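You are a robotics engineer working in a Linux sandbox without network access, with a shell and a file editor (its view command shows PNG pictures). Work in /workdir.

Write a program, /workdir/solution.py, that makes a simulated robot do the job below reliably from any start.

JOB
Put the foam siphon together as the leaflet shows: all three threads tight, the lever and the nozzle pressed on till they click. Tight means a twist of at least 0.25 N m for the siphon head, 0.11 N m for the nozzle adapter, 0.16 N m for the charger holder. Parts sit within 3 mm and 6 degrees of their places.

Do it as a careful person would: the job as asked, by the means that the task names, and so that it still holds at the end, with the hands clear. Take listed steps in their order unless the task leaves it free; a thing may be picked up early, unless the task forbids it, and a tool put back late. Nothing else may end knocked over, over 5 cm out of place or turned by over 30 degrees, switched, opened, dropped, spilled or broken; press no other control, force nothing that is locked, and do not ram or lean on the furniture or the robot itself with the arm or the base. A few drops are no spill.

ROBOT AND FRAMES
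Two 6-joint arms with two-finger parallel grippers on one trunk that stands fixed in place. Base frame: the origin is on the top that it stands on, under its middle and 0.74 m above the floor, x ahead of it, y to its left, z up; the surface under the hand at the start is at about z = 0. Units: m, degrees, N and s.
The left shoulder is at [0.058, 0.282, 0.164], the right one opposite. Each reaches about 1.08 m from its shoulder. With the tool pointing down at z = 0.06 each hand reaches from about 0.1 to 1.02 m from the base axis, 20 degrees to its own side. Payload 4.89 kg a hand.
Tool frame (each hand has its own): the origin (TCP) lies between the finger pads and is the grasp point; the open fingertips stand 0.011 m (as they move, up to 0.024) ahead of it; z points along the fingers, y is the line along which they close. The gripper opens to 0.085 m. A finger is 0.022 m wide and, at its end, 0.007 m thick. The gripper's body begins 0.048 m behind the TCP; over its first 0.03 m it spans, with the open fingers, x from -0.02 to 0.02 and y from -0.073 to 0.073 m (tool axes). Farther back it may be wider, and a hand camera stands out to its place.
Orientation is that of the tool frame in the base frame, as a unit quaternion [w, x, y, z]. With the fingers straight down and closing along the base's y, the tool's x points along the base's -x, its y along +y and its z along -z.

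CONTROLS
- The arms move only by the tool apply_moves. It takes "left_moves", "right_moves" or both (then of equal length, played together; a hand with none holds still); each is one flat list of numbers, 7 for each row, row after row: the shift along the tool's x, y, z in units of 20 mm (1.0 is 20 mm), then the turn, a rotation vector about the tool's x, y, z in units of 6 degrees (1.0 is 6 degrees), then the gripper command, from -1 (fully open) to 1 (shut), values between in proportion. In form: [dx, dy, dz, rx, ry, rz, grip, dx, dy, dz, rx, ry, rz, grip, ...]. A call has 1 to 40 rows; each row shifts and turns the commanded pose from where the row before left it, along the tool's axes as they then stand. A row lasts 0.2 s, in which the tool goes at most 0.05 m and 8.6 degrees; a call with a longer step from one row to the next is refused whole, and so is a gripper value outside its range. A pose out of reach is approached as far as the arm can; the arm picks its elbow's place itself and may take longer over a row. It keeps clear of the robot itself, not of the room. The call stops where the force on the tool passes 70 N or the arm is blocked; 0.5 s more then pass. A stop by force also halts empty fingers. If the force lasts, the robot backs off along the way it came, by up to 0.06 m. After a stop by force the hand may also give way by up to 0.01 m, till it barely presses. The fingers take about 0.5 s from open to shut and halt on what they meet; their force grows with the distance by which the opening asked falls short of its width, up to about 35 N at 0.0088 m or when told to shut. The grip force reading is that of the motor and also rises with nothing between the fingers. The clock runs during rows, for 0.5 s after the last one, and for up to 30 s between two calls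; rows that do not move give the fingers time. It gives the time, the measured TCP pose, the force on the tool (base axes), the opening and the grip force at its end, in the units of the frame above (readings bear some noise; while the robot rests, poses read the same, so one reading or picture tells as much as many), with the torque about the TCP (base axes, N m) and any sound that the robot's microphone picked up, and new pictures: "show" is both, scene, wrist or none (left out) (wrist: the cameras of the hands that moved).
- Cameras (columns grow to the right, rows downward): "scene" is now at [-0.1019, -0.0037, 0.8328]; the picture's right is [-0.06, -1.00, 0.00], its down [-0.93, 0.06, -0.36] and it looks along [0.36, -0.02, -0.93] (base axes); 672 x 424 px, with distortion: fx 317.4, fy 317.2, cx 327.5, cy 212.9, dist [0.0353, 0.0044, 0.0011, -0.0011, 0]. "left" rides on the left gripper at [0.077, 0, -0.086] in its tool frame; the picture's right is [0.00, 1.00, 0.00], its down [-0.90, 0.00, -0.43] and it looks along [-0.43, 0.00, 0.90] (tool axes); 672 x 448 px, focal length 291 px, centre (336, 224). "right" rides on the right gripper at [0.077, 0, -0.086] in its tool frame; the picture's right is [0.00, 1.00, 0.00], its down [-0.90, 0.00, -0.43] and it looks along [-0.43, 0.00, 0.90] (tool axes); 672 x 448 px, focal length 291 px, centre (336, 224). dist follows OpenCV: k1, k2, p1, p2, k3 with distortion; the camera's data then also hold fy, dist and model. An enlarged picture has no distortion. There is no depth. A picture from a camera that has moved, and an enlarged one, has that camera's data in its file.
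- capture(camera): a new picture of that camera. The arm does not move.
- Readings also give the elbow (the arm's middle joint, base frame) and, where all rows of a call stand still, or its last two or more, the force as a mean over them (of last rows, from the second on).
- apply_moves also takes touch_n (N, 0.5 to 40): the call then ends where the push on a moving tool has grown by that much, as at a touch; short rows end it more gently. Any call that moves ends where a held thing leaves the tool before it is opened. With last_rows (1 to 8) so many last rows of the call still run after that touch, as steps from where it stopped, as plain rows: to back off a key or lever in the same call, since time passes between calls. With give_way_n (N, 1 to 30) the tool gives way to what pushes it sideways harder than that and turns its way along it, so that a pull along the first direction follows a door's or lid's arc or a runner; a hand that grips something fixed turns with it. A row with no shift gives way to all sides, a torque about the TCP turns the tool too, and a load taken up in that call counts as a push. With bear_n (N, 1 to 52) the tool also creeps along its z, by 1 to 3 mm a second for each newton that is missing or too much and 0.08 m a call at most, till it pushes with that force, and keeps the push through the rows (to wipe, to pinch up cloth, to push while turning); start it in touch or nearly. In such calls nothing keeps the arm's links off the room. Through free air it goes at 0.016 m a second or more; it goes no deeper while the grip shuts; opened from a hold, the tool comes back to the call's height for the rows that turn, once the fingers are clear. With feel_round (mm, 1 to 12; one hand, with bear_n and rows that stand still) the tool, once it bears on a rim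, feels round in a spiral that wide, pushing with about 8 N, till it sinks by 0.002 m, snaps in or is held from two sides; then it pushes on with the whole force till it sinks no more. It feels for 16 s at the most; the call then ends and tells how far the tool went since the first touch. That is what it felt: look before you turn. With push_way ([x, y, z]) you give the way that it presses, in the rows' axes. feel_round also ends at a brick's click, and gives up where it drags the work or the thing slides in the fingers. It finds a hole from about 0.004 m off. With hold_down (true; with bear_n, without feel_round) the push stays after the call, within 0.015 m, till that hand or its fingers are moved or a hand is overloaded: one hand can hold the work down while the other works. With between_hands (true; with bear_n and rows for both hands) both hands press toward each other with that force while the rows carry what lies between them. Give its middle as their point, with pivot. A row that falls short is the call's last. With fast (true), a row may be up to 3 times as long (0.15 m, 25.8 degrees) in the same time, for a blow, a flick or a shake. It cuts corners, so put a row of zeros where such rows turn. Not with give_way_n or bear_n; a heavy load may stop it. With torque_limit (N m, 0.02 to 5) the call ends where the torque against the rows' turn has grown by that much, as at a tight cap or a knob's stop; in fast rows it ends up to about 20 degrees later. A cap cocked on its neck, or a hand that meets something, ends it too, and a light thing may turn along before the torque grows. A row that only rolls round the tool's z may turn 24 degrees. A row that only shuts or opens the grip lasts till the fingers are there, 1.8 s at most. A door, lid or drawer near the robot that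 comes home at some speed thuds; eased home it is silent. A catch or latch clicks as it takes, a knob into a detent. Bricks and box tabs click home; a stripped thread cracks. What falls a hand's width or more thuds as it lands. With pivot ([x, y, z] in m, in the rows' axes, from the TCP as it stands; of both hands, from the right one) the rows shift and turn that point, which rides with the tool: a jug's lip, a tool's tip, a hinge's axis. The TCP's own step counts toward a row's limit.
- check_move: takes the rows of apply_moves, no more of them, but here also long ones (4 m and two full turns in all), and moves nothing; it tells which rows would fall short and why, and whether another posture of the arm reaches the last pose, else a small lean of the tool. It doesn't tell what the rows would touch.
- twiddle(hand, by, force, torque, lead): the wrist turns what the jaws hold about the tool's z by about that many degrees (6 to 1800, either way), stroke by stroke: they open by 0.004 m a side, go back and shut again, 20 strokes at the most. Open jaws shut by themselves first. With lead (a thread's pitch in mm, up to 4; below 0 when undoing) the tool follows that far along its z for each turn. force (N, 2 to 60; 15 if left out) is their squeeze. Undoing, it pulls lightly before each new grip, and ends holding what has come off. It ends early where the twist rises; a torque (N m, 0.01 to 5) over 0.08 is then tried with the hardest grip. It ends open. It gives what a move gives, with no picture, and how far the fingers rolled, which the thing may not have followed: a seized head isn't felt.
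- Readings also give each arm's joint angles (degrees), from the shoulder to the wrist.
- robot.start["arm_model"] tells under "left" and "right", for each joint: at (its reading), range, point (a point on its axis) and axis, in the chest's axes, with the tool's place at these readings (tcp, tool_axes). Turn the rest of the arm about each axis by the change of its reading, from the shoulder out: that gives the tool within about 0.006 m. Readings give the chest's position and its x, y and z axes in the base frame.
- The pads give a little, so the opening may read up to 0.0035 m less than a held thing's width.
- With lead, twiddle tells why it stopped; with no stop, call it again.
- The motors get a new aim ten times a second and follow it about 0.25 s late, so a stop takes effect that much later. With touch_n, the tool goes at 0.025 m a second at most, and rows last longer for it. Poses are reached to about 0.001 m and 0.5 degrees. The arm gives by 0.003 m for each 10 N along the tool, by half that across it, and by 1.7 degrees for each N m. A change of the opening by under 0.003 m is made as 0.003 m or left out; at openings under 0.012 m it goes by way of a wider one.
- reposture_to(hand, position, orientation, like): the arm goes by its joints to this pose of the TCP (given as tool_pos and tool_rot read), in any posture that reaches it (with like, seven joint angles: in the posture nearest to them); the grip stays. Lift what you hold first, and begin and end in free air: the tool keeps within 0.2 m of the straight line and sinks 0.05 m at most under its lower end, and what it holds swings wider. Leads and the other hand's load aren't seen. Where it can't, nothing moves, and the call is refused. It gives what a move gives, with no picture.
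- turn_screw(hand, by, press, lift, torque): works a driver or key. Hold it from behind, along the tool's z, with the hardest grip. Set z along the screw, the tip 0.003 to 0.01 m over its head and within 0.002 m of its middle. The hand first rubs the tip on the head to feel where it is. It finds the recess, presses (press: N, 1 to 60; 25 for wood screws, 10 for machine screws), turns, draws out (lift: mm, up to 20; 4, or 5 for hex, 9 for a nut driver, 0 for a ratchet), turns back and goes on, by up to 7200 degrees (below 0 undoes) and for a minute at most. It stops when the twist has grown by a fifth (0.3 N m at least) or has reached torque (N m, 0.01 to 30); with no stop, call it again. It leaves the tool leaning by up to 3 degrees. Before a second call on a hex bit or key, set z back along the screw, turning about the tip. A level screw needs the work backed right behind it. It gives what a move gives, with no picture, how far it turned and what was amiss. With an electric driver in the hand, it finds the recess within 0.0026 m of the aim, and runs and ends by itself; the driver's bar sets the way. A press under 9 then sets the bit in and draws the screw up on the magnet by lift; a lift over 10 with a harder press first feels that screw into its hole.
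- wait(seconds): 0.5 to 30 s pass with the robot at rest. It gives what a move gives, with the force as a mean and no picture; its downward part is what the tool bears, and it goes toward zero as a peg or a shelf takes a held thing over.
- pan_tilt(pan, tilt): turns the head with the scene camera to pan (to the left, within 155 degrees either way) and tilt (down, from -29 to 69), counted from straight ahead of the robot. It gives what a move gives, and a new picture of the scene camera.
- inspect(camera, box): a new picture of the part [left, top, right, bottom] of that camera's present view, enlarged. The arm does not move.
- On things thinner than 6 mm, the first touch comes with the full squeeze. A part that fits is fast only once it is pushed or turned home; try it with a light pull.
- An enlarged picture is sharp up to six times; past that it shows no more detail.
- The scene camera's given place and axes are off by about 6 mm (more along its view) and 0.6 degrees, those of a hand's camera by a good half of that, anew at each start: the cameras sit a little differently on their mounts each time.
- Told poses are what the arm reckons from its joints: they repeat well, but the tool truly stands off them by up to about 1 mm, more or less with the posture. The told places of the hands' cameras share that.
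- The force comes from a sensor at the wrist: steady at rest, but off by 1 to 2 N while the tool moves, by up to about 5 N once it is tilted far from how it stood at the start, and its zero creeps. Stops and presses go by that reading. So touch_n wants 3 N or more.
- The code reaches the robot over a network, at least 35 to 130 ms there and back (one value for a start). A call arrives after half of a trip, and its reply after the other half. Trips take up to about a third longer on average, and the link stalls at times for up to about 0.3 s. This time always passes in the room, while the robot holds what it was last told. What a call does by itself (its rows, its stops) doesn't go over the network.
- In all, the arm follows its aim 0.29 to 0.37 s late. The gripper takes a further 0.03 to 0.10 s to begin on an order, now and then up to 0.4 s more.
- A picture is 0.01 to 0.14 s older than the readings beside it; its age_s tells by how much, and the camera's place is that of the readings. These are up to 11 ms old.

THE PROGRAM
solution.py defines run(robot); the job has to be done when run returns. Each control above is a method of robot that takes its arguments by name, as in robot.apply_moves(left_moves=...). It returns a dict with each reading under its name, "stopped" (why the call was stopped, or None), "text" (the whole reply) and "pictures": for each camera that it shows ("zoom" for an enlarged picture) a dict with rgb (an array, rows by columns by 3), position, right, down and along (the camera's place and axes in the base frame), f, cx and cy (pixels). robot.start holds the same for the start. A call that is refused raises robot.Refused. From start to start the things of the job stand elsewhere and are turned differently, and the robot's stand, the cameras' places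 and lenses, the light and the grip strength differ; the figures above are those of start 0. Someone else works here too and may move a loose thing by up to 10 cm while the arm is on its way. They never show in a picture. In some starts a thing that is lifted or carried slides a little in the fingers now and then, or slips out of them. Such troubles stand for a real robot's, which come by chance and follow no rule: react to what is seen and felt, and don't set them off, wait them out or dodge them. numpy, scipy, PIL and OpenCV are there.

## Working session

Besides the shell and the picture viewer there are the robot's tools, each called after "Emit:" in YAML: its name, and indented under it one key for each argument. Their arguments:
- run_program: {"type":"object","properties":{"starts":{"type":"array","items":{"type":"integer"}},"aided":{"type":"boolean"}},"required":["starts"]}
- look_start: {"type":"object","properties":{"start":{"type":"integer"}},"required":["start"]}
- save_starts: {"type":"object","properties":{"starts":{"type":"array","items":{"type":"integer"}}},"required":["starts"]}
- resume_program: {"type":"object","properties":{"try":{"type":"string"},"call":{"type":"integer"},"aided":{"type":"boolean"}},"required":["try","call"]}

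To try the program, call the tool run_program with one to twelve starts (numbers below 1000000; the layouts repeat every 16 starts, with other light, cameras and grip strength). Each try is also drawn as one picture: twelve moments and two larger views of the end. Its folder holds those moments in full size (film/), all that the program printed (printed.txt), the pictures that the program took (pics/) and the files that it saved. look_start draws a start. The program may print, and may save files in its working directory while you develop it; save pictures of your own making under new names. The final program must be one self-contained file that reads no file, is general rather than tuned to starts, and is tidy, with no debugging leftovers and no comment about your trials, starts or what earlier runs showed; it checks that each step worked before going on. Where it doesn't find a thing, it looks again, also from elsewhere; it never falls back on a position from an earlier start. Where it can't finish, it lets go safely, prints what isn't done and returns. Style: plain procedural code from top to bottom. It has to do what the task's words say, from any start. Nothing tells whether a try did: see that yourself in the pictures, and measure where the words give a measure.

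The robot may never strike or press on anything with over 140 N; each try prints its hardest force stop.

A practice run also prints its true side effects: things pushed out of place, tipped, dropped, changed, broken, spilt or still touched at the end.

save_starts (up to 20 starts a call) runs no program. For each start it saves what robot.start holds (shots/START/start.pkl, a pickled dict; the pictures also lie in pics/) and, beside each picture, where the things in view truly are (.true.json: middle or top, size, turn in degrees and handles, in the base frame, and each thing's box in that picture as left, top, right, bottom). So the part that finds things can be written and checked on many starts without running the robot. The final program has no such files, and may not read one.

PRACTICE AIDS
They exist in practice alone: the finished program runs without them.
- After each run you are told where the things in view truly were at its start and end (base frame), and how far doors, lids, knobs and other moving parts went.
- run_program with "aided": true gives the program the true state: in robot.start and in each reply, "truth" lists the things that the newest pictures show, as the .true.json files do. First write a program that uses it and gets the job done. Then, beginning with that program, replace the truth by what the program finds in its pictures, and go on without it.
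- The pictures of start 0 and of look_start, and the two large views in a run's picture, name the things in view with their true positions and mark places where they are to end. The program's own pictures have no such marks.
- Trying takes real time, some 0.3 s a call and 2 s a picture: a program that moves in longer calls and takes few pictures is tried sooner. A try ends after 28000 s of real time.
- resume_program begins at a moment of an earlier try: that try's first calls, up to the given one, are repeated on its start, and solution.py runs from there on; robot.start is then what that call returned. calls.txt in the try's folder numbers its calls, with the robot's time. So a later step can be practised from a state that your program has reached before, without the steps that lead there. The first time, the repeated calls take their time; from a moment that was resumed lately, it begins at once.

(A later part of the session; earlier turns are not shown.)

View /tmp/a.png

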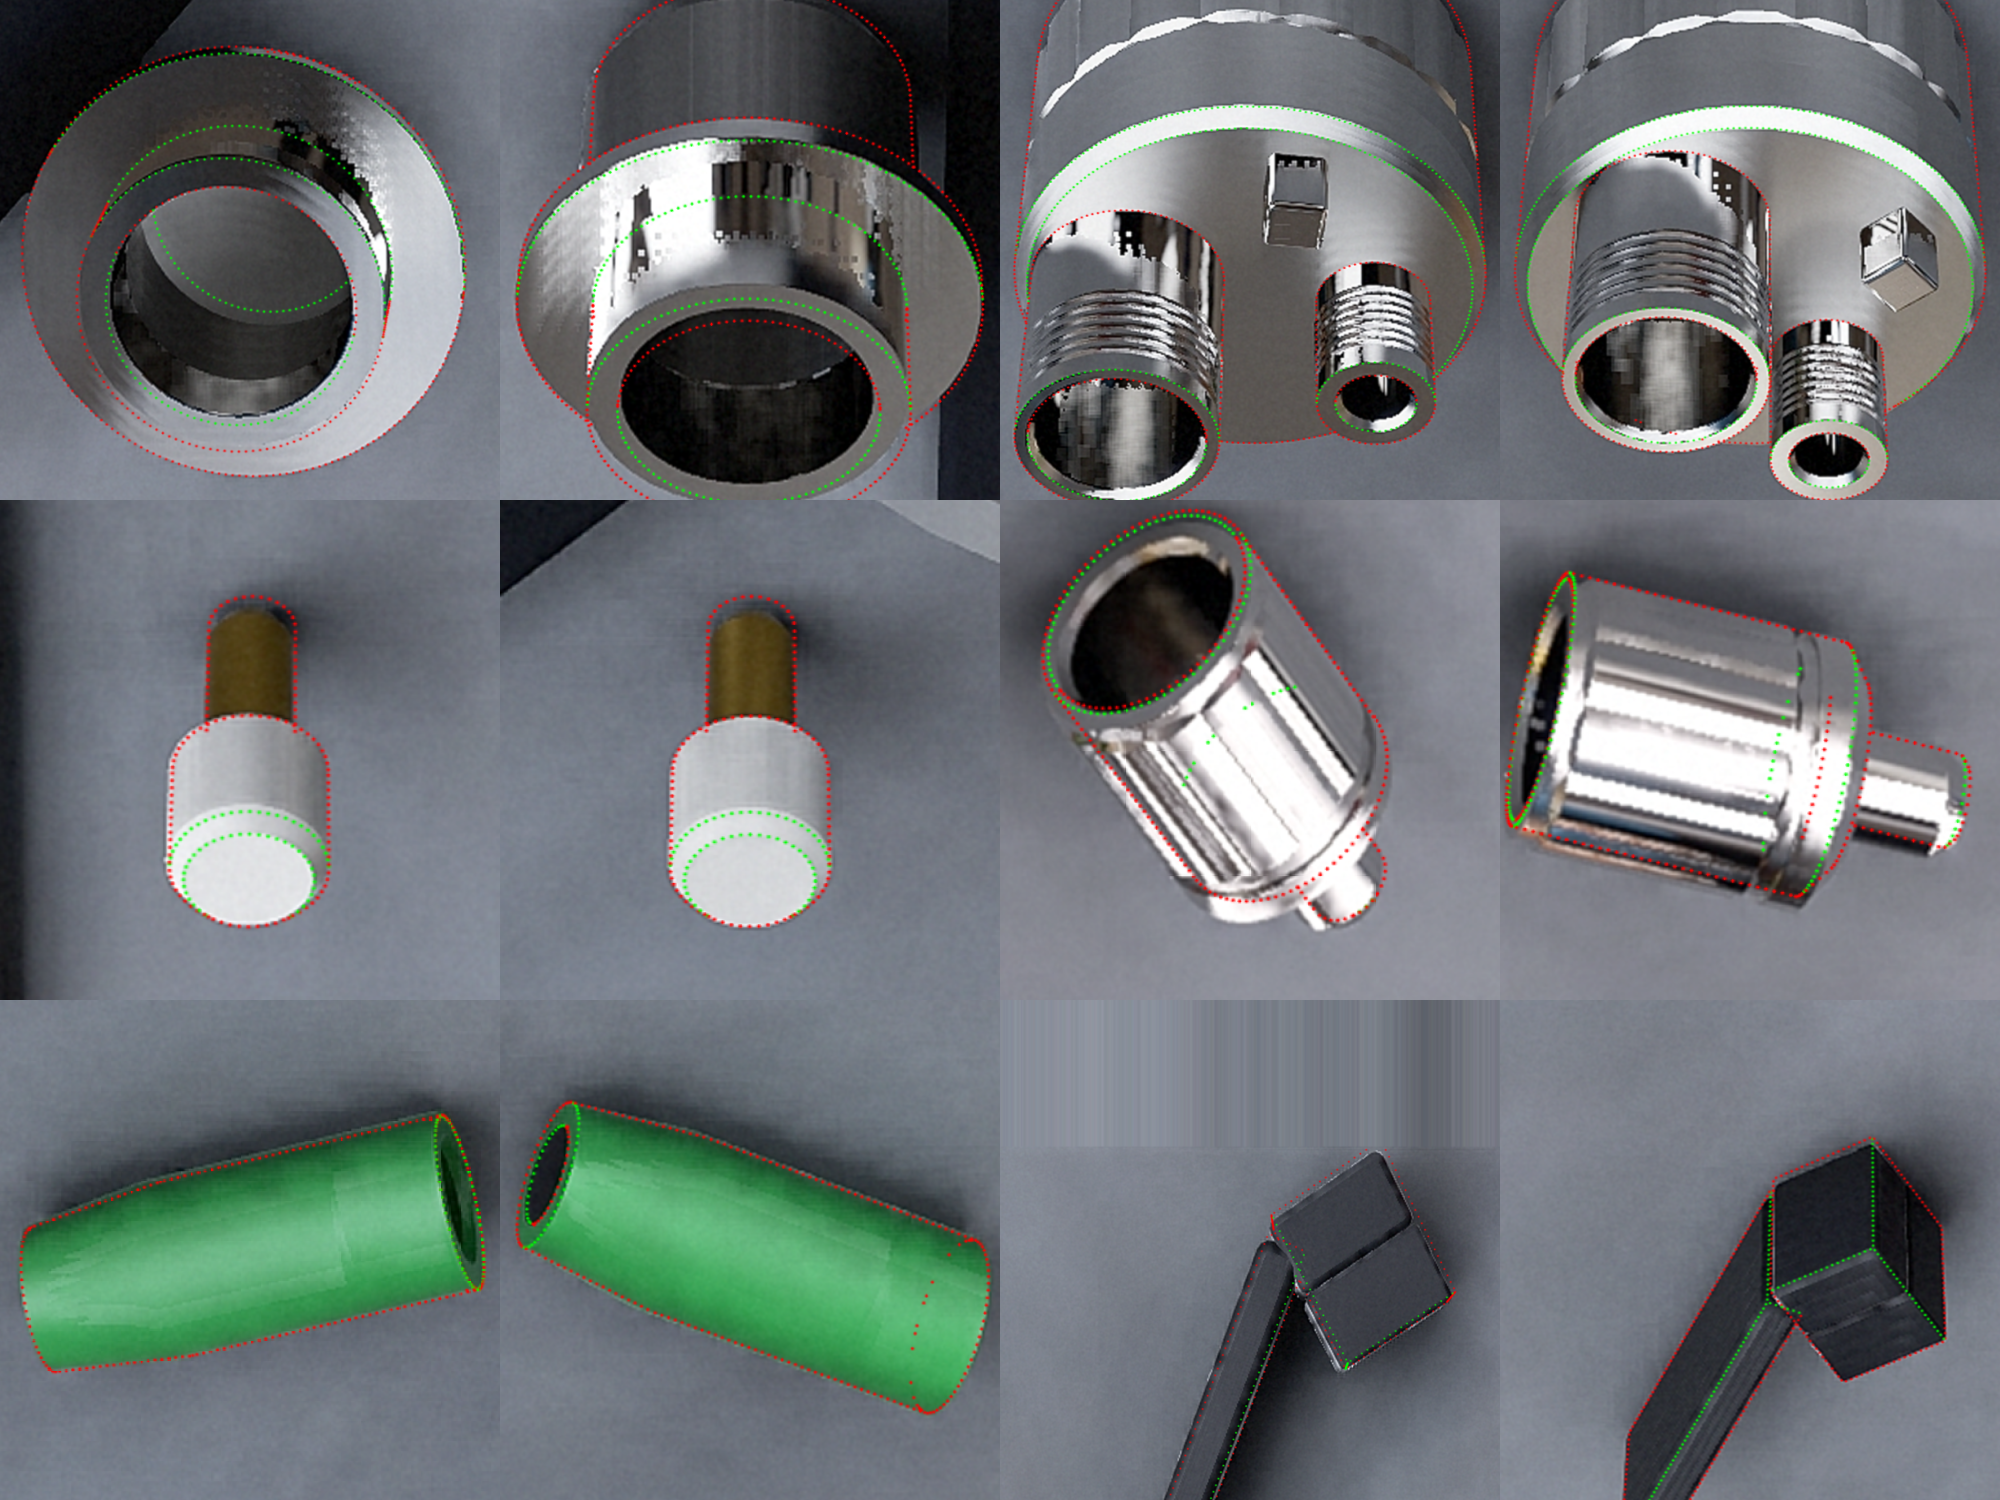

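```bash
cd /workdir; ls; ls dev; cat dev/build.sh; cat dev/p0_head.py dev/p1_shapes.py dev/p2_arm.py
```

```text
__pycache__
dev
pics
runs
shots
solution.py
start0
base.py
build.sh
geo.py
mont.py
off.py
old_sift.py
p0_head.py
p1_shapes.py
p2_arm.py
p3_move.py
p4_camera.py
t_survey.py
#!/bin/bash
cd /workdir; cat dev/p[0-9]*.py "$@" > solution.py; python3 -m py_compile solution.py
"""Put the foam siphon together with two arms and their hand cameras."""
import itertools
from types import SimpleNamespace

import cv2
import numpy as np
from scipy.optimize import least_squares
from scipy.spatial.distance import cdist
from scipy.spatial.transform import Rotation

HANDS = ("left", "right")
SIDE = {"left": 1, "right": -1}
OTHER = {"left": "right", "right": "left"}
UP = np.array([0.0, 0.0, 1.0])
FULL_OPENING = 0.085

# All that is known at present about the robot and the things on the table.
W = SimpleNamespace()


class Trouble(Exception):
    """A step did not work out."""


# ---------------------------------------------------------------- poses (4 x 4 matrices)

def turn(axis, degrees):
    c, s = np.cos(np.radians(degrees)), np.sin(np.radians(degrees))
    i, j = {"x": (1, 2), "y": (2, 0), "z": (0, 1)}[axis]
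    pose = np.eye(4)
    pose[i, i], pose[i, j], pose[j, i], pose[j, j] = c, -s, s, c
    return pose


def shift(x, y, z):
    pose = np.eye(4)
    pose[:3, 3] = x, y, z
    return pose


def twist(vector):
    """The pose for a shift (m) followed by a rotation vector (rad)."""
    pose = shift(*vector[:3])
    pose[:3, :3] = cv2.Rodrigues(np.array(vector[3:], float))[0]
    return pose


def untwist(pose):
    return np.r_[pose[:3, 3], Rotation.from_matrix(pose[:3, :3]).as_rotvec()]


def inverse(pose):
    result = np.eye(4)
    result[:3, :3] = pose[:3, :3].T
    result[:3, 3] = -pose[:3, :3].T @ pose[:3, 3]
    return result


def apply(pose, points):
    return np.asarray(points) @ pose[:3, :3].T + pose[:3, 3]


def unit(vectors):
    return vectors / (np.linalg.norm(vectors, axis=-1, keepdims=True) + 1e-12)


def angle(a, b):
    return float(np.degrees(np.arccos(np.clip(unit(a) @ unit(b), -1, 1))))


def heading(vector):
    return float(np.degrees(np.arctan2(vector[1], vector[0])))


def raised(pose, height):
    return shift(0, 0, height) @ pose


def between(a, b, share):
    """The pose that share of the straight way from a to b."""
    return a @ twist(share * untwist(inverse(a) @ b))


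DOWN = turn("y", 180)


# ---------------------------------------------------------------- shapes (dimensions in mm)

CELL = 0.0002


def lathe(profile, at=(0, 0, 0)):
    """A turned solid from the (radius, height) corners of its section, counterclockwise."""
    profile = np.array(profile, float) / 1000
    radius, low, high = profile[:, 0].max(), profile[:, 1].min(), profile[:, 1].max()
    cells = np.zeros((int((high - low) / CELL) + 5, int(radius / CELL) + 3), np.uint8)
    cv2.fillPoly(cells, [np.round((profile - (0, low)) / CELL + (0, 2)).astype(np.int32)], 1)
    return SimpleNamespace(profile=profile, pose=shift(*np.divide(at, 1000)),
                           normals=unit((np.roll(profile, -1, 0) - profile)[:, ::-1] * (1, -1)),
                           box=np.array([(-radius, -radius, low), (radius, radius, high)]),
                           cells=cv2.erode(cells, np.ones((3, 3), np.uint8)) > 0)


def block(low, high, pose=np.eye(4)):
    return SimpleNamespace(profile=None, pose=pose, box=np.array([low, high], float) / 1000)


# ---------------------------------------------------------------- the arms

LOWEST = np.array([-165.0, -90, 8, -62, 8, -171])
HIGHEST = np.array([165.0, 105, 160, 268, 165, 171])
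UPPER_ARM, FOREARM, WRIST_ASIDE, WRIST_AHEAD, WRIST_TO_TCP = 0.425, 0.392, 0.134, 0.1, 0.242


def shoulder(hand):
    return np.array([0.06, SIDE[hand] * 0.42, 0.164])


def link_frames(hand, q):
    s = SIDE[hand]
    base = shift(*shoulder(hand)) @ turn("z", -s * q[0])
    upper = base @ turn("y", q[1])
    fore = upper @ shift(0, 0, UPPER_ARM) @ turn("y", q[2])
    wrist = fore @ shift(0, -s * WRIST_ASIDE, FOREARM) @ turn("y", -q[3])
    flange = wrist @ shift(WRIST_AHEAD, 0, 0) @ turn("x", s * (q[4] - 90))
    return base, upper, fore, wrist, flange @ shift(0, 0, -WRIST_TO_TCP) @ turn("z", s * q[5]) @ DOWN


def joints_for(hand, tool):
    """The joint angles for a pose of the tool with the elbow up, or None if it is out of reach."""
    s = SIDE[hand]
    wrist = tool[:3, 3] - WRIST_TO_TCP * tool[:3, 2] - shoulder(hand)
    reach = np.hypot(wrist[0], wrist[1])
    if reach < WRIST_ASIDE + 0.02:
        return None
    pan = (heading(wrist) + np.degrees(np.arcsin(s * WRIST_ASIDE / reach)) + 180) % 360 - 180
    local = turn("z", -pan) @ tool
    roll = np.degrees(np.arcsin(np.clip(local[1, 2], -1, 1)))
    pitch = np.degrees(np.arctan2(-local[0, 2], -local[2, 2]))
    x, _, z = apply(turn("z", -pan), wrist) - WRIST_AHEAD * turn("y", pitch)[:3, 0]
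    cosine = (x * x + z * z - UPPER_ARM ** 2 - FOREARM ** 2) / (2 * UPPER_ARM * FOREARM)
    if abs(cosine) > 1:
        return None
    elbow = np.arccos(cosine)
    lift = np.degrees(np.arctan2(x, z) - np.arctan2(FOREARM * np.sin(elbow), UPPER_ARM + FOREARM * cosine))
    spin = heading((turn("x", -roll) @ turn("y", -pitch) @ local @ DOWN)[:3, 0])
    elbow = np.degrees(elbow)
    q = np.array([-s * pan, lift, elbow, lift + elbow - pitch, 90 + s * roll, s * spin])
    return q if np.all(q > LOWEST) and np.all(q < HIGHEST) else None


def arm_rods(hand, q):
    """The links as rounded rods (both ends, radius), from the foot to the gripper's body; and the tool."""
    s = SIDE[hand]
    base, upper, fore, wrist, tool = link_frames(hand, q)
    rods = [(base, (0, 0, -0.16), (0, 0, -0.1), 0.075),
            (base, (0, 0, -0.1), (0, 0, 0.02), 0.062),
            (upper, (0, -s * 0.04, 0), (0, -s * 0.16, 0), 0.064),
            (upper, (0, -s * 0.138, 0), (0, -s * 0.138, UPPER_ARM), 0.052),
            (fore, (0, -s * 0.155, 0), (0, -s * 0.025, 0), 0.062),
            (fore, (0, -s * 0.007, 0), (0, -s * 0.007, FOREARM), 0.042),
            (wrist, (0, s * 0.147, 0), (0, s * 0.01, 0), 0.043),
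            (wrist, (-0.015, 0, 0), (0.1, 0, 0), 0.043),
            (tool, (0, 0, -0.262), (0, 0, -0.105), 0.042)]
    ends = np.array([apply(frame, [a, b]) for frame, a, b, _ in rods])
    return ends, np.array([rod[3] for rod in rods]), tool


def fingertip(opening):
    """How far the fingertips stand ahead of the TCP."""
    return np.sqrt(0.0572 ** 2 - (opening / 2 - 0.005) ** 2) - 0.0325


def hand_boxes(opening):
    """Fingers, linkage, palm and camera as boxes (low corner, high corner) in the tool frame."""
    tip, y = fingertip(opening), opening / 2
    finger = [[(-0.011, y, tip - 0.038), (0.011, y + 0.007, tip)],
              [(-0.011, y + 0.007, tip - 0.040), (0.011, y + 0.014, tip - 0.005)],
              [(-0.019, y, tip - 0.056), (0.019, y + 0.032, tip - 0.038)],
              [(-0.014, 0, -0.092), (0.014, 0.062 + 0.14 * opening, tip - 0.056)]]
    mirrored = [[(a[0], -b[1], a[2]), (b[0], -a[1], b[2])] for a, b in finger]
    return np.array(finger + mirrored + [[(-0.020, -0.043, -0.1), (0.020, 0.043, -0.048)],
                                         [(-0.038, -0.028, -0.1), (0.038, 0.028, -0.078)],
                                         [(-0.059, -0.019, -0.125), (-0.036, 0.019, -0.078)],
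                                         [(0.036, -0.014, -0.122), (0.099, 0.014, -0.078)]])


def rod_balls(a, b, radius):
    """A rod as balls (x, y, z, radius)."""
    count = int(np.linalg.norm(np.subtract(b, a)) / (0.6 * radius)) + 2
    return np.c_[np.linspace(a, b, count), np.full(count, radius)]


def box_balls(low, high, radius):
    """A box as balls that about fill it."""
    low, high = np.array(low, float), np.array(high, float)
    radius = min(radius, (high - low).min() / 2)
    ticks = [np.linspace(a + 0.7 * radius, b - 0.7 * radius, max(1, round((b - a) / (1.6 * radius))))
             if b - a > 2.4 * radius else [(a + b) / 2] for a, b in zip(low, high)]
    return np.array([(*point, 1.15 * radius) for point in itertools.product(*ticks)])


def moved(pose, balls):
    return np.c_[apply(pose, balls[:, :3]), balls[:, 3]]


def arm_balls(hand, q, opening):
    ends, radii, tool = arm_rods(hand, q)
    links = [rod_balls(a, b, radius) for (a, b), radius in zip(ends, radii)]
    return np.vstack(links + [moved(tool, box_balls(*box, 0.014)) for box in hand_boxes(opening)])


def gap_to_rods(ends, radii, balls):
    along = ends[:, 1] - ends[:, 0]
    offset = balls[None, :, :3] - ends[:, None, 0]
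    share = np.clip(np.einsum("rbi,ri->rb", offset, along) / (along ** 2).sum(1)[:, None], 0, 1)
    offset = offset - share[..., None] * along[:, None]
    return np.sqrt(np.einsum("rbi,rbi->rb", offset, offset)) - radii[:, None] - balls[:, 3]


def gap_to_boxes(boxes, tool, balls):
    local = apply(inverse(tool), balls[:, :3])[None]
    outside = np.maximum(np.maximum(boxes[:, None, 0] - local, local - boxes[:, None, 1]), 0)
    return np.sqrt(np.einsum("rbi,rbi->rb", outside, outside)) - balls[:, 3]


MAST = np.vstack([box_balls((-0.045, -0.045, 0), (0.045, 0.045, 0.1), 0.025),
                  box_balls((-0.13, -0.026, 0.09), (0.055, 0.026, 0.13), 0.013),
                  rod_balls((0, 0, 0.12), (-0.15, 0, 0.78), 0.023),
                  [(-0.14, 0, 0.82, 0.09)]])
```

```bash
cd /workdir; cat dev/p3_move.py dev/p4_camera.py
```

```text
# ---------------------------------------------------------------- moving

def take_in(reply):
    """Note the readings of a reply."""
    W.reply = reply
    for hand in HANDS:
        w, x, y, z = reply[hand + "_tool_rot"]
        W.tool[hand] = shift(*reply[hand + "_tool_pos"])
        W.tool[hand][:3, :3] = Rotation.from_quat([x, y, z, w]).as_matrix()
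        W.q[hand] = np.delete(reply[hand + "_joint angles"], 2)
        W.opening[hand] = reply[hand + "_opening"]
        W.force[hand] = np.array(reply[hand + "_contact_force"])
        if W.held[hand]:
            W.pose[W.held[hand]] = W.tool[hand] @ W.grip[hand]
    return reply


def play(hand, poses, rest=0, **options):
    """Take the tool through these poses, one row each, and then let it rest for some rows."""
    grip = float(np.clip(1 - 2 * W.asked[hand] / FULL_OPENING, -1, 1))
    steps = [untwist(inverse(a) @ b) for a, b in zip([W.tool[hand]] + poses, poses)] + [np.zeros(6)] * rest
    rows = [[*(step[:3] / 0.02), *(np.degrees(step[3:]) / 6), grip] for step in steps]
    return take_in(W.robot.apply_moves(**{hand + "_moves": np.ravel(rows).tolist()}, **options))


def line(start, goal, step=0.04, degrees=8.0):
    """Poses on the straight way to a goal."""
    way = untwist(inverse(start) @ goal)
    count = int(max(np.linalg.norm(way[:3]) / step, np.degrees(np.linalg.norm(way[3:])) / degrees)) + 1
    return [start @ twist(way * (i + 1) / count) for i in range(count)]


def follow(hand, poses, **options):
    """Play any number of poses. The last one is repeated if the tool falls short of it."""
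    while len(poses) > 38 and not play(hand, poses[:38], 1, **options)["stopped"]:
        poses = line(W.tool[hand], poses[38]) + poses[39:]
    if len(poses) <= 38:
        play(hand, poses, 2, **options)
    return W.reply


def straight(hand, goal, step=0.03, **options):
    return follow(hand, line(W.tool[hand], goal, step), **options)


def set_fingers(hand, opening):
    W.asked[hand] = opening
    return play(hand, [], 2)


def miss(a, b):
    """How far two poses are apart, in m and in degrees."""
    way = untwist(inverse(a) @ b)
    return np.linalg.norm(way[:3]), np.degrees(np.linalg.norm(way[3:]))


def obstacles(hand, leave_out=(), other_q=None):
    """All that this hand must not meet, as balls."""
    other = OTHER[hand]
    things = [moved(pose, SHAPES[name].balls) for name, pose in W.pose.items()
              if name != W.held[hand] and name not in leave_out]
    robot = np.vstack([MAST, arm_balls(other, W.q[other] if other_q is None else other_q, W.opening[other])])
    return np.vstack([robot + (0, 0, 0, ROBOT_MARGIN), *things])


def clearance(hand, q, opening, balls, load=None):
    """The least gap between the arm, with the load in its hand, and the balls, the table and itself."""
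    ends, radii, tool = arm_rods(hand, q)
    boxes = hand_boxes(opening)
    near = balls[np.linalg.norm(balls[:, :3] - tool[:3, 3], axis=1) < 0.22]
    own = np.vstack([rod_balls(*ends[i], radii[i] + ROBOT_MARGIN) for i in (0, 1, 2, 3, 5)])
    inner = np.vstack([rod_balls(*ends[i], radii[i] + ROBOT_MARGIN) for i in (0, 1, 2, 3)])
    lowest = tool[2, 3] + np.minimum(boxes[:, 0] * tool[2, :3], boxes[:, 1] * tool[2, :3]).sum(1)
    gaps = [gap_to_rods(ends[3:], radii[3:], balls).min(),
            gap_to_boxes(boxes, tool, np.vstack([near, own])).min(),
            gap_to_rods(ends[7:], radii[7:], inner).min(),
            (ends[5:, :, 2].min(1) - radii[5:]).min(), lowest.min() + TABLE_LEEWAY]
    if load is not None:
        load = moved(tool, load)
        near = np.vstack([near, own])
        gaps += [(cdist(load[:, :3], near[:, :3]) - load[:, 3:] - near[:, 3]).min(), (load[:, 2] - load[:, 3]).min()]
    return min(gaps)


def load_of(hand):
    return moved(W.grip[hand], SHAPES[W.held[hand]].balls) if W.held[hand] else None


def joint_line(a, b):
    count = int(np.abs((b - a) * (1, 1, 1, 1, 1, 0.7)).max() / 4) + 1
    return [a + (b - a) * (i + 1) / count for i in range(count)]


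def tool_line(hand, a, b):
    """Joint angles along a straight way of the tool, or None if the arm cannot follow it."""
    way = [joints_for(hand, pose) for pose in [a] + line(a, b, 0.02, 6)]
    if any(q is None for q in way) or np.abs(np.diff(way, axis=0)).max() > 25:
        return None
    return way[1:]


def routes(hand, q_goal):
    """Ways to a posture, the plain ones first."""
    q_start, start, goal = W.q[hand], W.tool[hand], link_frames(hand, q_goal)[-1]
    distance, degrees = miss(start, goal)
    if distance < 0.12 and degrees < 100:
        yield tool_line(hand, start, goal)
    for height in (0.24, 0.31, 0.38, 0.45):
        above_start, above_goal = (raised(pose, max(0, height - pose[2, 3])) for pose in (start, goal))
        rise, sink = tool_line(hand, start, above_start), tool_line(hand, goal, above_goal)
        if rise and sink:
            yield rise + joint_line(rise[-1], sink[-1]) + sink[-2::-1] + [q_goal]
    ends = []
    for pose, q in ((start, q_start), (goal, q_goal)):
        ways = [tool_line(hand, pose, raised(pose @ shift(0, 0, -back), up))
                for back, up in itertools.product((0, 0.05, 0.1), (0.03, 0.1, 0.2, 0.3))]
        ends.append([[q]] + [[q] + way for way in ways if way])
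    for _ in range(150):
        rise, sink = (ways[W.dice.integers(len(ways))] for ways in ends)
        via = (rise[-1] + sink[-1]) / 2 + W.dice.normal(0, 1, 6) * (15, 15, 20, 20, 15, 30) - (0, 5, 10, 10, 0, 0)
        via = np.clip(via, LOWEST, HIGHEST)
        yield rise + joint_line(rise[-1], via) + joint_line(via, sink[-1]) + sink[::-1]


def plan(hand, q_goal):
    """The first route that keeps well clear of everything; near its ends it may be as close as they are."""
    balls, load = obstacles(hand), load_of(hand)
    ends = np.array([W.tool[hand][:3, 3], link_frames(hand, q_goal)[-1][:3, 3]])
    at_ends = np.array([clearance(hand, q, W.opening[hand], balls, load) for q in (W.q[hand], q_goal)])

    def is_clear(q):
        away = np.linalg.norm(ends - link_frames(hand, q)[-1][:3, 3], axis=1)
        needed = min(0.015, (np.minimum(at_ends, 0.006) - 0.002 + 0.05 * away).min())
        return clearance(hand, q, W.opening[hand], balls, load) > needed

    for route in routes(hand, q_goal):
        if route and all(is_clear(route[i]) for i in W.dice.permutation(len(route))):
            return route
    raise Trouble(f"no free way for the {hand} arm")


def rows_along(hand, route):
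    """As few poses as the limits of a row allow, along a route."""
    fine, last = [], W.q[hand]
    for q in route:
        fine += [link_frames(hand, last + (q - last) * share)[-1] for share in (0.25, 0.5, 0.75, 1)]
        last = q
    poses, anchor = [], W.tool[hand]
    for pose, following in zip(fine, fine[1:]):
        distance, degrees = miss(anchor, following)
        if distance > 0.045 or degrees > 8.2:
            poses += line(anchor, pose, 0.048, 8.4)
            anchor = pose
    return poses + line(anchor, fine[-1], 0.048, 8.4)


def travel(hand, goal):
    """Bring the tool to a pose through free air."""
    q_goal = joints_for(hand, goal)
    if q_goal is None:
        raise Trouble(f"the {hand} hand cannot reach that far")
    for _ in range(3):
        distance, degrees = miss(W.tool[hand], goal)
        if distance < 0.001 and degrees < 0.5:
            return
        follow(hand, rows_along(hand, plan(hand, q_goal)))
    distance, degrees = miss(W.tool[hand], goal)
    if distance > 0.003 or degrees > 1.5:
        raise Trouble(f"the {hand} arm is held up: {W.reply['stopped']}")


PARKED = np.array([-115.0, -12, 92, 80, 90, 0])
ROBOT_MARGIN = 0.008
TABLE_LEEWAY = 0.004


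def park(hand):
    travel(hand, link_frames(hand, PARKED)[-1])


def begin(robot):
    W.robot, W.dice = robot, np.random.default_rng(0)
    W.tool, W.q, W.opening, W.force, W.grip, W.pose = {}, {}, {}, {}, {}, {}
    W.held = dict.fromkeys(HANDS)
    W.asked = dict.fromkeys(HANDS, FULL_OPENING)
    W.mount = {hand: np.eye(4) for hand in HANDS}
    take_in(robot.start)


# ---------------------------------------------------------------- pictures, and fitting shapes to them

def make_view(hand, picture):
    """A picture with its camera's pose as told; W.mount holds what must be added to that."""
    told = shift(*picture["position"])
    axes = np.array([picture["right"], picture["down"], picture["along"]], float).T
    told[:3, :3] = Rotation.from_matrix(axes).as_matrix()
    return SimpleNamespace(hand=hand, told=told, rgb=np.array(picture["rgb"], np.uint8), f=picture["f"],
                           middle=np.array([picture["cx"], picture["cy"]]) - 0.5,
                           tool=W.tool[hand], opening=W.opening[hand], edges={})


def camera_of(view):
    return view.told @ W.mount[view.hand]


def project(view, points):
    local = apply(inverse(camera_of(view)), points)
    return view.middle + view.f * local[..., :2] / np.maximum(local[..., 2:], 1e-3)


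def in_frame(view, pixels, border=3):
    return np.all((pixels > border) & (pixels < np.array(view.rgb.shape[1::-1]) - 1 - border), axis=-1)


def sample(image, pixels):
    """The picture's values at a table (rows by columns) of places."""
    return cv2.remap(image, pixels.astype(np.float32), None, cv2.INTER_LINEAR, borderMode=cv2.BORDER_REPLICATE)


def solid_outline(solid, eye, spacing):
    """Points, directions and weights of the lines that a solid shows to an eye, all in the solid's frame."""
    lines, rings = [], []
    if solid.profile is None:
        sides = np.array([eye < solid.box[0], eye > solid.box[1]])
        for k, a, b in itertools.product(range(3), (0, 1), (0, 1)):
            i, j = (k + 1) % 3, (k + 2) % 3
            ends = solid.box.copy()
            ends[:, i], ends[:, j] = solid.box[a, i], solid.box[b, j]
            if sides[a, i] or sides[b, j]:
                lines.append((*ends, 0.5 if sides[a, i] and sides[b, j] else 1))
    else:
        corners, normals = solid.profile, solid.normals
        bearing, reach = np.arctan2(eye[1], eye[0]), np.hypot(eye[0], eye[1])
        for (r, z), (r2, z2), normal, before in zip(corners, np.roll(corners, -1, 0), normals, np.roll(normals, 1, 0)):
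            cosine = (normal @ (r, z - eye[2])) / (normal[0] * reach + 1e-12)
            for phi in bearing + np.arccos(cosine) * np.array([1, -1]) if abs(cosine) < 1 and r + r2 else ():
                u = np.array([np.cos(phi), np.sin(phi)])
                lines.append((np.r_[r * u, z], np.r_[r2 * u, z2], 1))
            phi = bearing + np.linspace(0, 2 * np.pi, int(2 * np.pi * r / spacing), endpoint=False)
            toward = np.c_[reach * np.cos(phi - bearing) - r, np.full(len(phi), eye[2] - z)]
            facing = (toward @ normal > 0).astype(int) + (toward @ before > 0)
            weight = np.where(facing == 1, 1.0, np.where(facing == 2, 0.5 * (normal @ before < 0.85), 0))
            rings.append(np.c_[r * np.cos(phi), r * np.sin(phi), 0 * phi + z, -np.sin(phi), np.cos(phi), 0 * phi, weight])
    for a, b, weight in lines:
        count = round(np.linalg.norm(b - a) / spacing)
        shares = (np.arange(count)[:, None] + 0.5) / max(count, 1)
        rings.append(np.c_[a + shares * (b - a), np.tile([*unit(b - a), weight], (count, 1))])
    rows = np.vstack(rings)
    return rows[rows[:, 6] > 0]


def behind_boxes(boxes, points, eye):
    way = (eye - points + 1e-9)[:, None, None, :]
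    shares = (boxes[None] - points[:, None, None, :]) / way
    enter, leave = shares.min(2).max(2), shares.max(2).min(2)
    return ((enter < leave) & (leave > 0) & (enter < 1)).any(1)


def behind_balls(balls, points, eye):
    away = np.linalg.norm(balls[:, :3] - eye, axis=1)
    in_line = unit(points - eye) @ unit(balls[:, :3] - eye).T > np.sqrt(1 - np.minimum(balls[:, 3] / away, 1) ** 2)
    return (in_line & (away + balls[:, 3] < np.linalg.norm(points - eye, axis=1)[:, None])).any(1)


SIGHT_STEPS = np.r_[np.arange(0.0005, 0.03, 0.001), np.arange(0.03, 0.09, 0.002)][:, None, None]


def behind_solid(solid, points, eye):
    if solid.profile is None:
        return behind_boxes(solid.box[None] + np.array([[0.0002], [-0.0002]]), points, eye)
    ray = (points + SIGHT_STEPS * unit(eye - points)) / CELL
    rows = np.clip(ray[..., 2] - solid.box[0, 2] / CELL + 2.5, 0, solid.cells.shape[0] - 1).astype(int)
    columns = np.minimum(np.hypot(ray[..., 0], ray[..., 1]) + 0.5, solid.cells.shape[1] - 1).astype(int)
    return solid.cells[rows, columns].any(0)


def outline(shape, pose, view, spacing, blockers=None):
    """The lines of a shape that a view should show: points and directions in the shape's frame, and weights."""
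    camera = camera_of(view)[:3, 3]
    eye = apply(inverse(pose), camera)
    rows = []
    for solid in shape.solids:
        part = solid_outline(solid, apply(inverse(solid.pose), eye), spacing)
        rows.append(np.c_[apply(solid.pose, part[:, :3]), part[:, 3:6] @ solid.pose[:3, :3].T, part[:, 6]])
    rows = np.vstack(rows)
    rows = rows[in_frame(view, project(view, apply(pose, rows[:, :3])))]
    for solid in shape.solids:
        to_solid = inverse(solid.pose)
        rows = rows[~behind_solid(solid, apply(to_solid, rows[:, :3]), apply(to_solid, eye))]
    if blockers is not None:
        points, to_tool = apply(pose, rows[:, :3]), inverse(view.tool)
        hidden = behind_boxes(hand_boxes(view.opening)[:-1], apply(to_tool, points), apply(to_tool, camera))
        rows = rows[~hidden & ~behind_balls(blockers, points, camera)]
    return rows[:, :3], rows[:, 3:6], rows[:, 6]


def pixels_and_normals(view, pose, points, directions):
    pixels = project(view, apply(pose, points))
    along = unit(project(view, apply(pose, points + 1e-4 * directions)) - pixels)
    return pixels, along[:, ::-1] * (1, -1)


def find_edges(view, pixels, normals, reach):
    """For each point, how far along its normal the nearest clear edge lies (pixels), and how clear it is."""
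    blur = 1.5 if view.f > 600 else 0.7
    if "smooth" not in view.edges:
        view.edges["smooth"] = cv2.GaussianBlur(view.rgb.astype(np.float32), (0, 0), blur)
    steps = np.arange(-np.ceil(reach) - 3, np.ceil(reach) + 4)
    across = pixels[:, None] + steps[:, None] * normals[:, None]
    along = blur * normals[:, None, ::-1] * (1, -1)
    profile = sum(sample(view.edges["smooth"], across + k * along) for k in (-2, -1, 0, 1, 2)) / 5
    slope = np.linalg.norm(profile[:, 2:] - profile[:, :-2], axis=2) / 2
    before, here, after = slope[:, :-2], slope[:, 1:-1], slope[:, 2:]
    offsets = steps[2:-2] + np.clip(0.5 * (before - after) / (before - 2 * here + after - 1e-6), -0.5, 0.5)
    clear = ((here >= before) & (here > after)) * here ** 2 / (here ** 2 + (5 / blur) ** 2)
    best = np.argmax(clear * here ** 0.25 * np.exp(-2 * (offsets / reach) ** 2), axis=1)
    rows = np.arange(len(pixels))
    return offsets[rows, best], clear[rows, best]


def fit(shape, pose, views, spread, reaches=(0.002, 0.0012, 0.0007, 0.0004), blockers=None, spacing=0.0012):
    """Move a shape till its lines lie on the pictures' edges. Gives the pose and the share of lines that do.

    The pose may stray from the given one by about spread (three shifts, three turns in degrees, in its own axes).
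    """
    spread = np.array(spread) * (1, 1, 1, np.pi / 180, np.pi / 180, np.pi / 180)
    expected, agreement = pose, 0.0
    for reach in reaches:
        outlines = [outline(shape, pose, view, spacing, blockers) for view in views]
        for _ in range(3):
            matrix, pull, agreed, total = np.diag(spread ** -2), untwist(inverse(pose) @ expected) / spread ** 2, 0, 1e-9
            for view, (points, directions, weights) in zip(views, outlines):
                if len(points) < 5:
                    continue
                camera = camera_of(view)
                local = apply(inverse(camera) @ pose, points)
                pixels, normals = pixels_and_normals(view, pose, points, directions)
                window = max(reach * view.f / np.median(local[:, 2]), 1.5)
                offsets, clear = find_edges(view, pixels, normals, window)
                push = np.c_[normals, -(normals * local[:, :2]).sum(1) / local[:, 2]] * view.f / local[:, 2:]
                push = push @ camera[:3, :3].T @ pose[:3, :3]
                rates = np.c_[push, np.cross(points, push)]
                agrees = weights * clear / (1 + (1.6 * offsets / window) ** 4)
                trust = agrees * 6 / window ** 2 * min(1, 60 / len(points))
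                matrix, pull = matrix + (rates.T * trust) @ rates, pull + (rates.T * trust) @ offsets
                agreed, total = agreed + agrees.sum(), total + weights.sum()
            pose, agreement = pose @ twist(np.linalg.solve(matrix, pull)), agreed / total
    return pose, agreement


def edge_map(view, level):
    """Where a picture, halved so many times, has edges, and their direction (as a doubled angle)."""
    if level not in view.edges:
        image = view.rgb.astype(np.float32)
        for _ in range(level):
            image = cv2.pyrDown(image)
        image = cv2.GaussianBlur(image, (0, 0), 0.7)
        dx, dy = (cv2.Sobel(image, -1, i, 1 - i, scale=1 / 8) for i in (1, 0))
        xx, yy, xy = (dx * dx).sum(2), (dy * dy).sum(2), (dx * dy).sum(2)
        scale = xx + yy + 30 + 0.5 * cv2.GaussianBlur(xx + yy, (0, 0), 1.5)
        view.edges[level] = np.dstack([xx - yy, 2 * xy]) / scale[..., None]
    return view.edges[level]


def grid(step, x, y, z=0.0):
    """Shifts in steps of this size, up to x, y and z either way."""
    ticks = [step * np.arange(-round(size / step), round(size / step) + 1) for size in (x, y, z)]
    return np.array(list(itertools.product(*ticks)))


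def search(shape, pose, views, shifts, step, blockers=None):
    """The shift (base frame) that brings a shape's lines best onto edges. Gives the pose and its score."""
    scores, total = np.zeros(len(shifts)), 0.0
    for view in views:
        points, directions, weights = outline(shape, pose, view, max(2 * step, shape.size / 25), blockers)
        if len(points) < 5:
            continue
        _, normals = pixels_and_normals(view, pose, points, directions)
        camera = camera_of(view)
        local = apply(inverse(camera) @ pose, points).astype(np.float32)
        level = int(np.clip(np.round(np.log2(0.8 * step * view.f / np.median(local[:, 2]))), 0, 4))
        local = local + (shifts @ camera[:3, :3]).astype(np.float32)[:, None]
        pixels = (view.middle.astype(np.float32) + np.float32(view.f) * local[..., :2] / local[..., 2:]) / 2 ** level
        doubled = np.c_[normals[:, 0] ** 2 - normals[:, 1] ** 2, 2 * normals[:, 0] * normals[:, 1]] * weights[:, None]
        scores += sample(edge_map(view, level), pixels).reshape(len(shifts), -1) @ doubled.ravel().astype(np.float32)
        total += weights.sum()
    best = np.argmax(scores)
    return shift(*shifts[best]) @ pose, scores[best] / (total + 20)
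```

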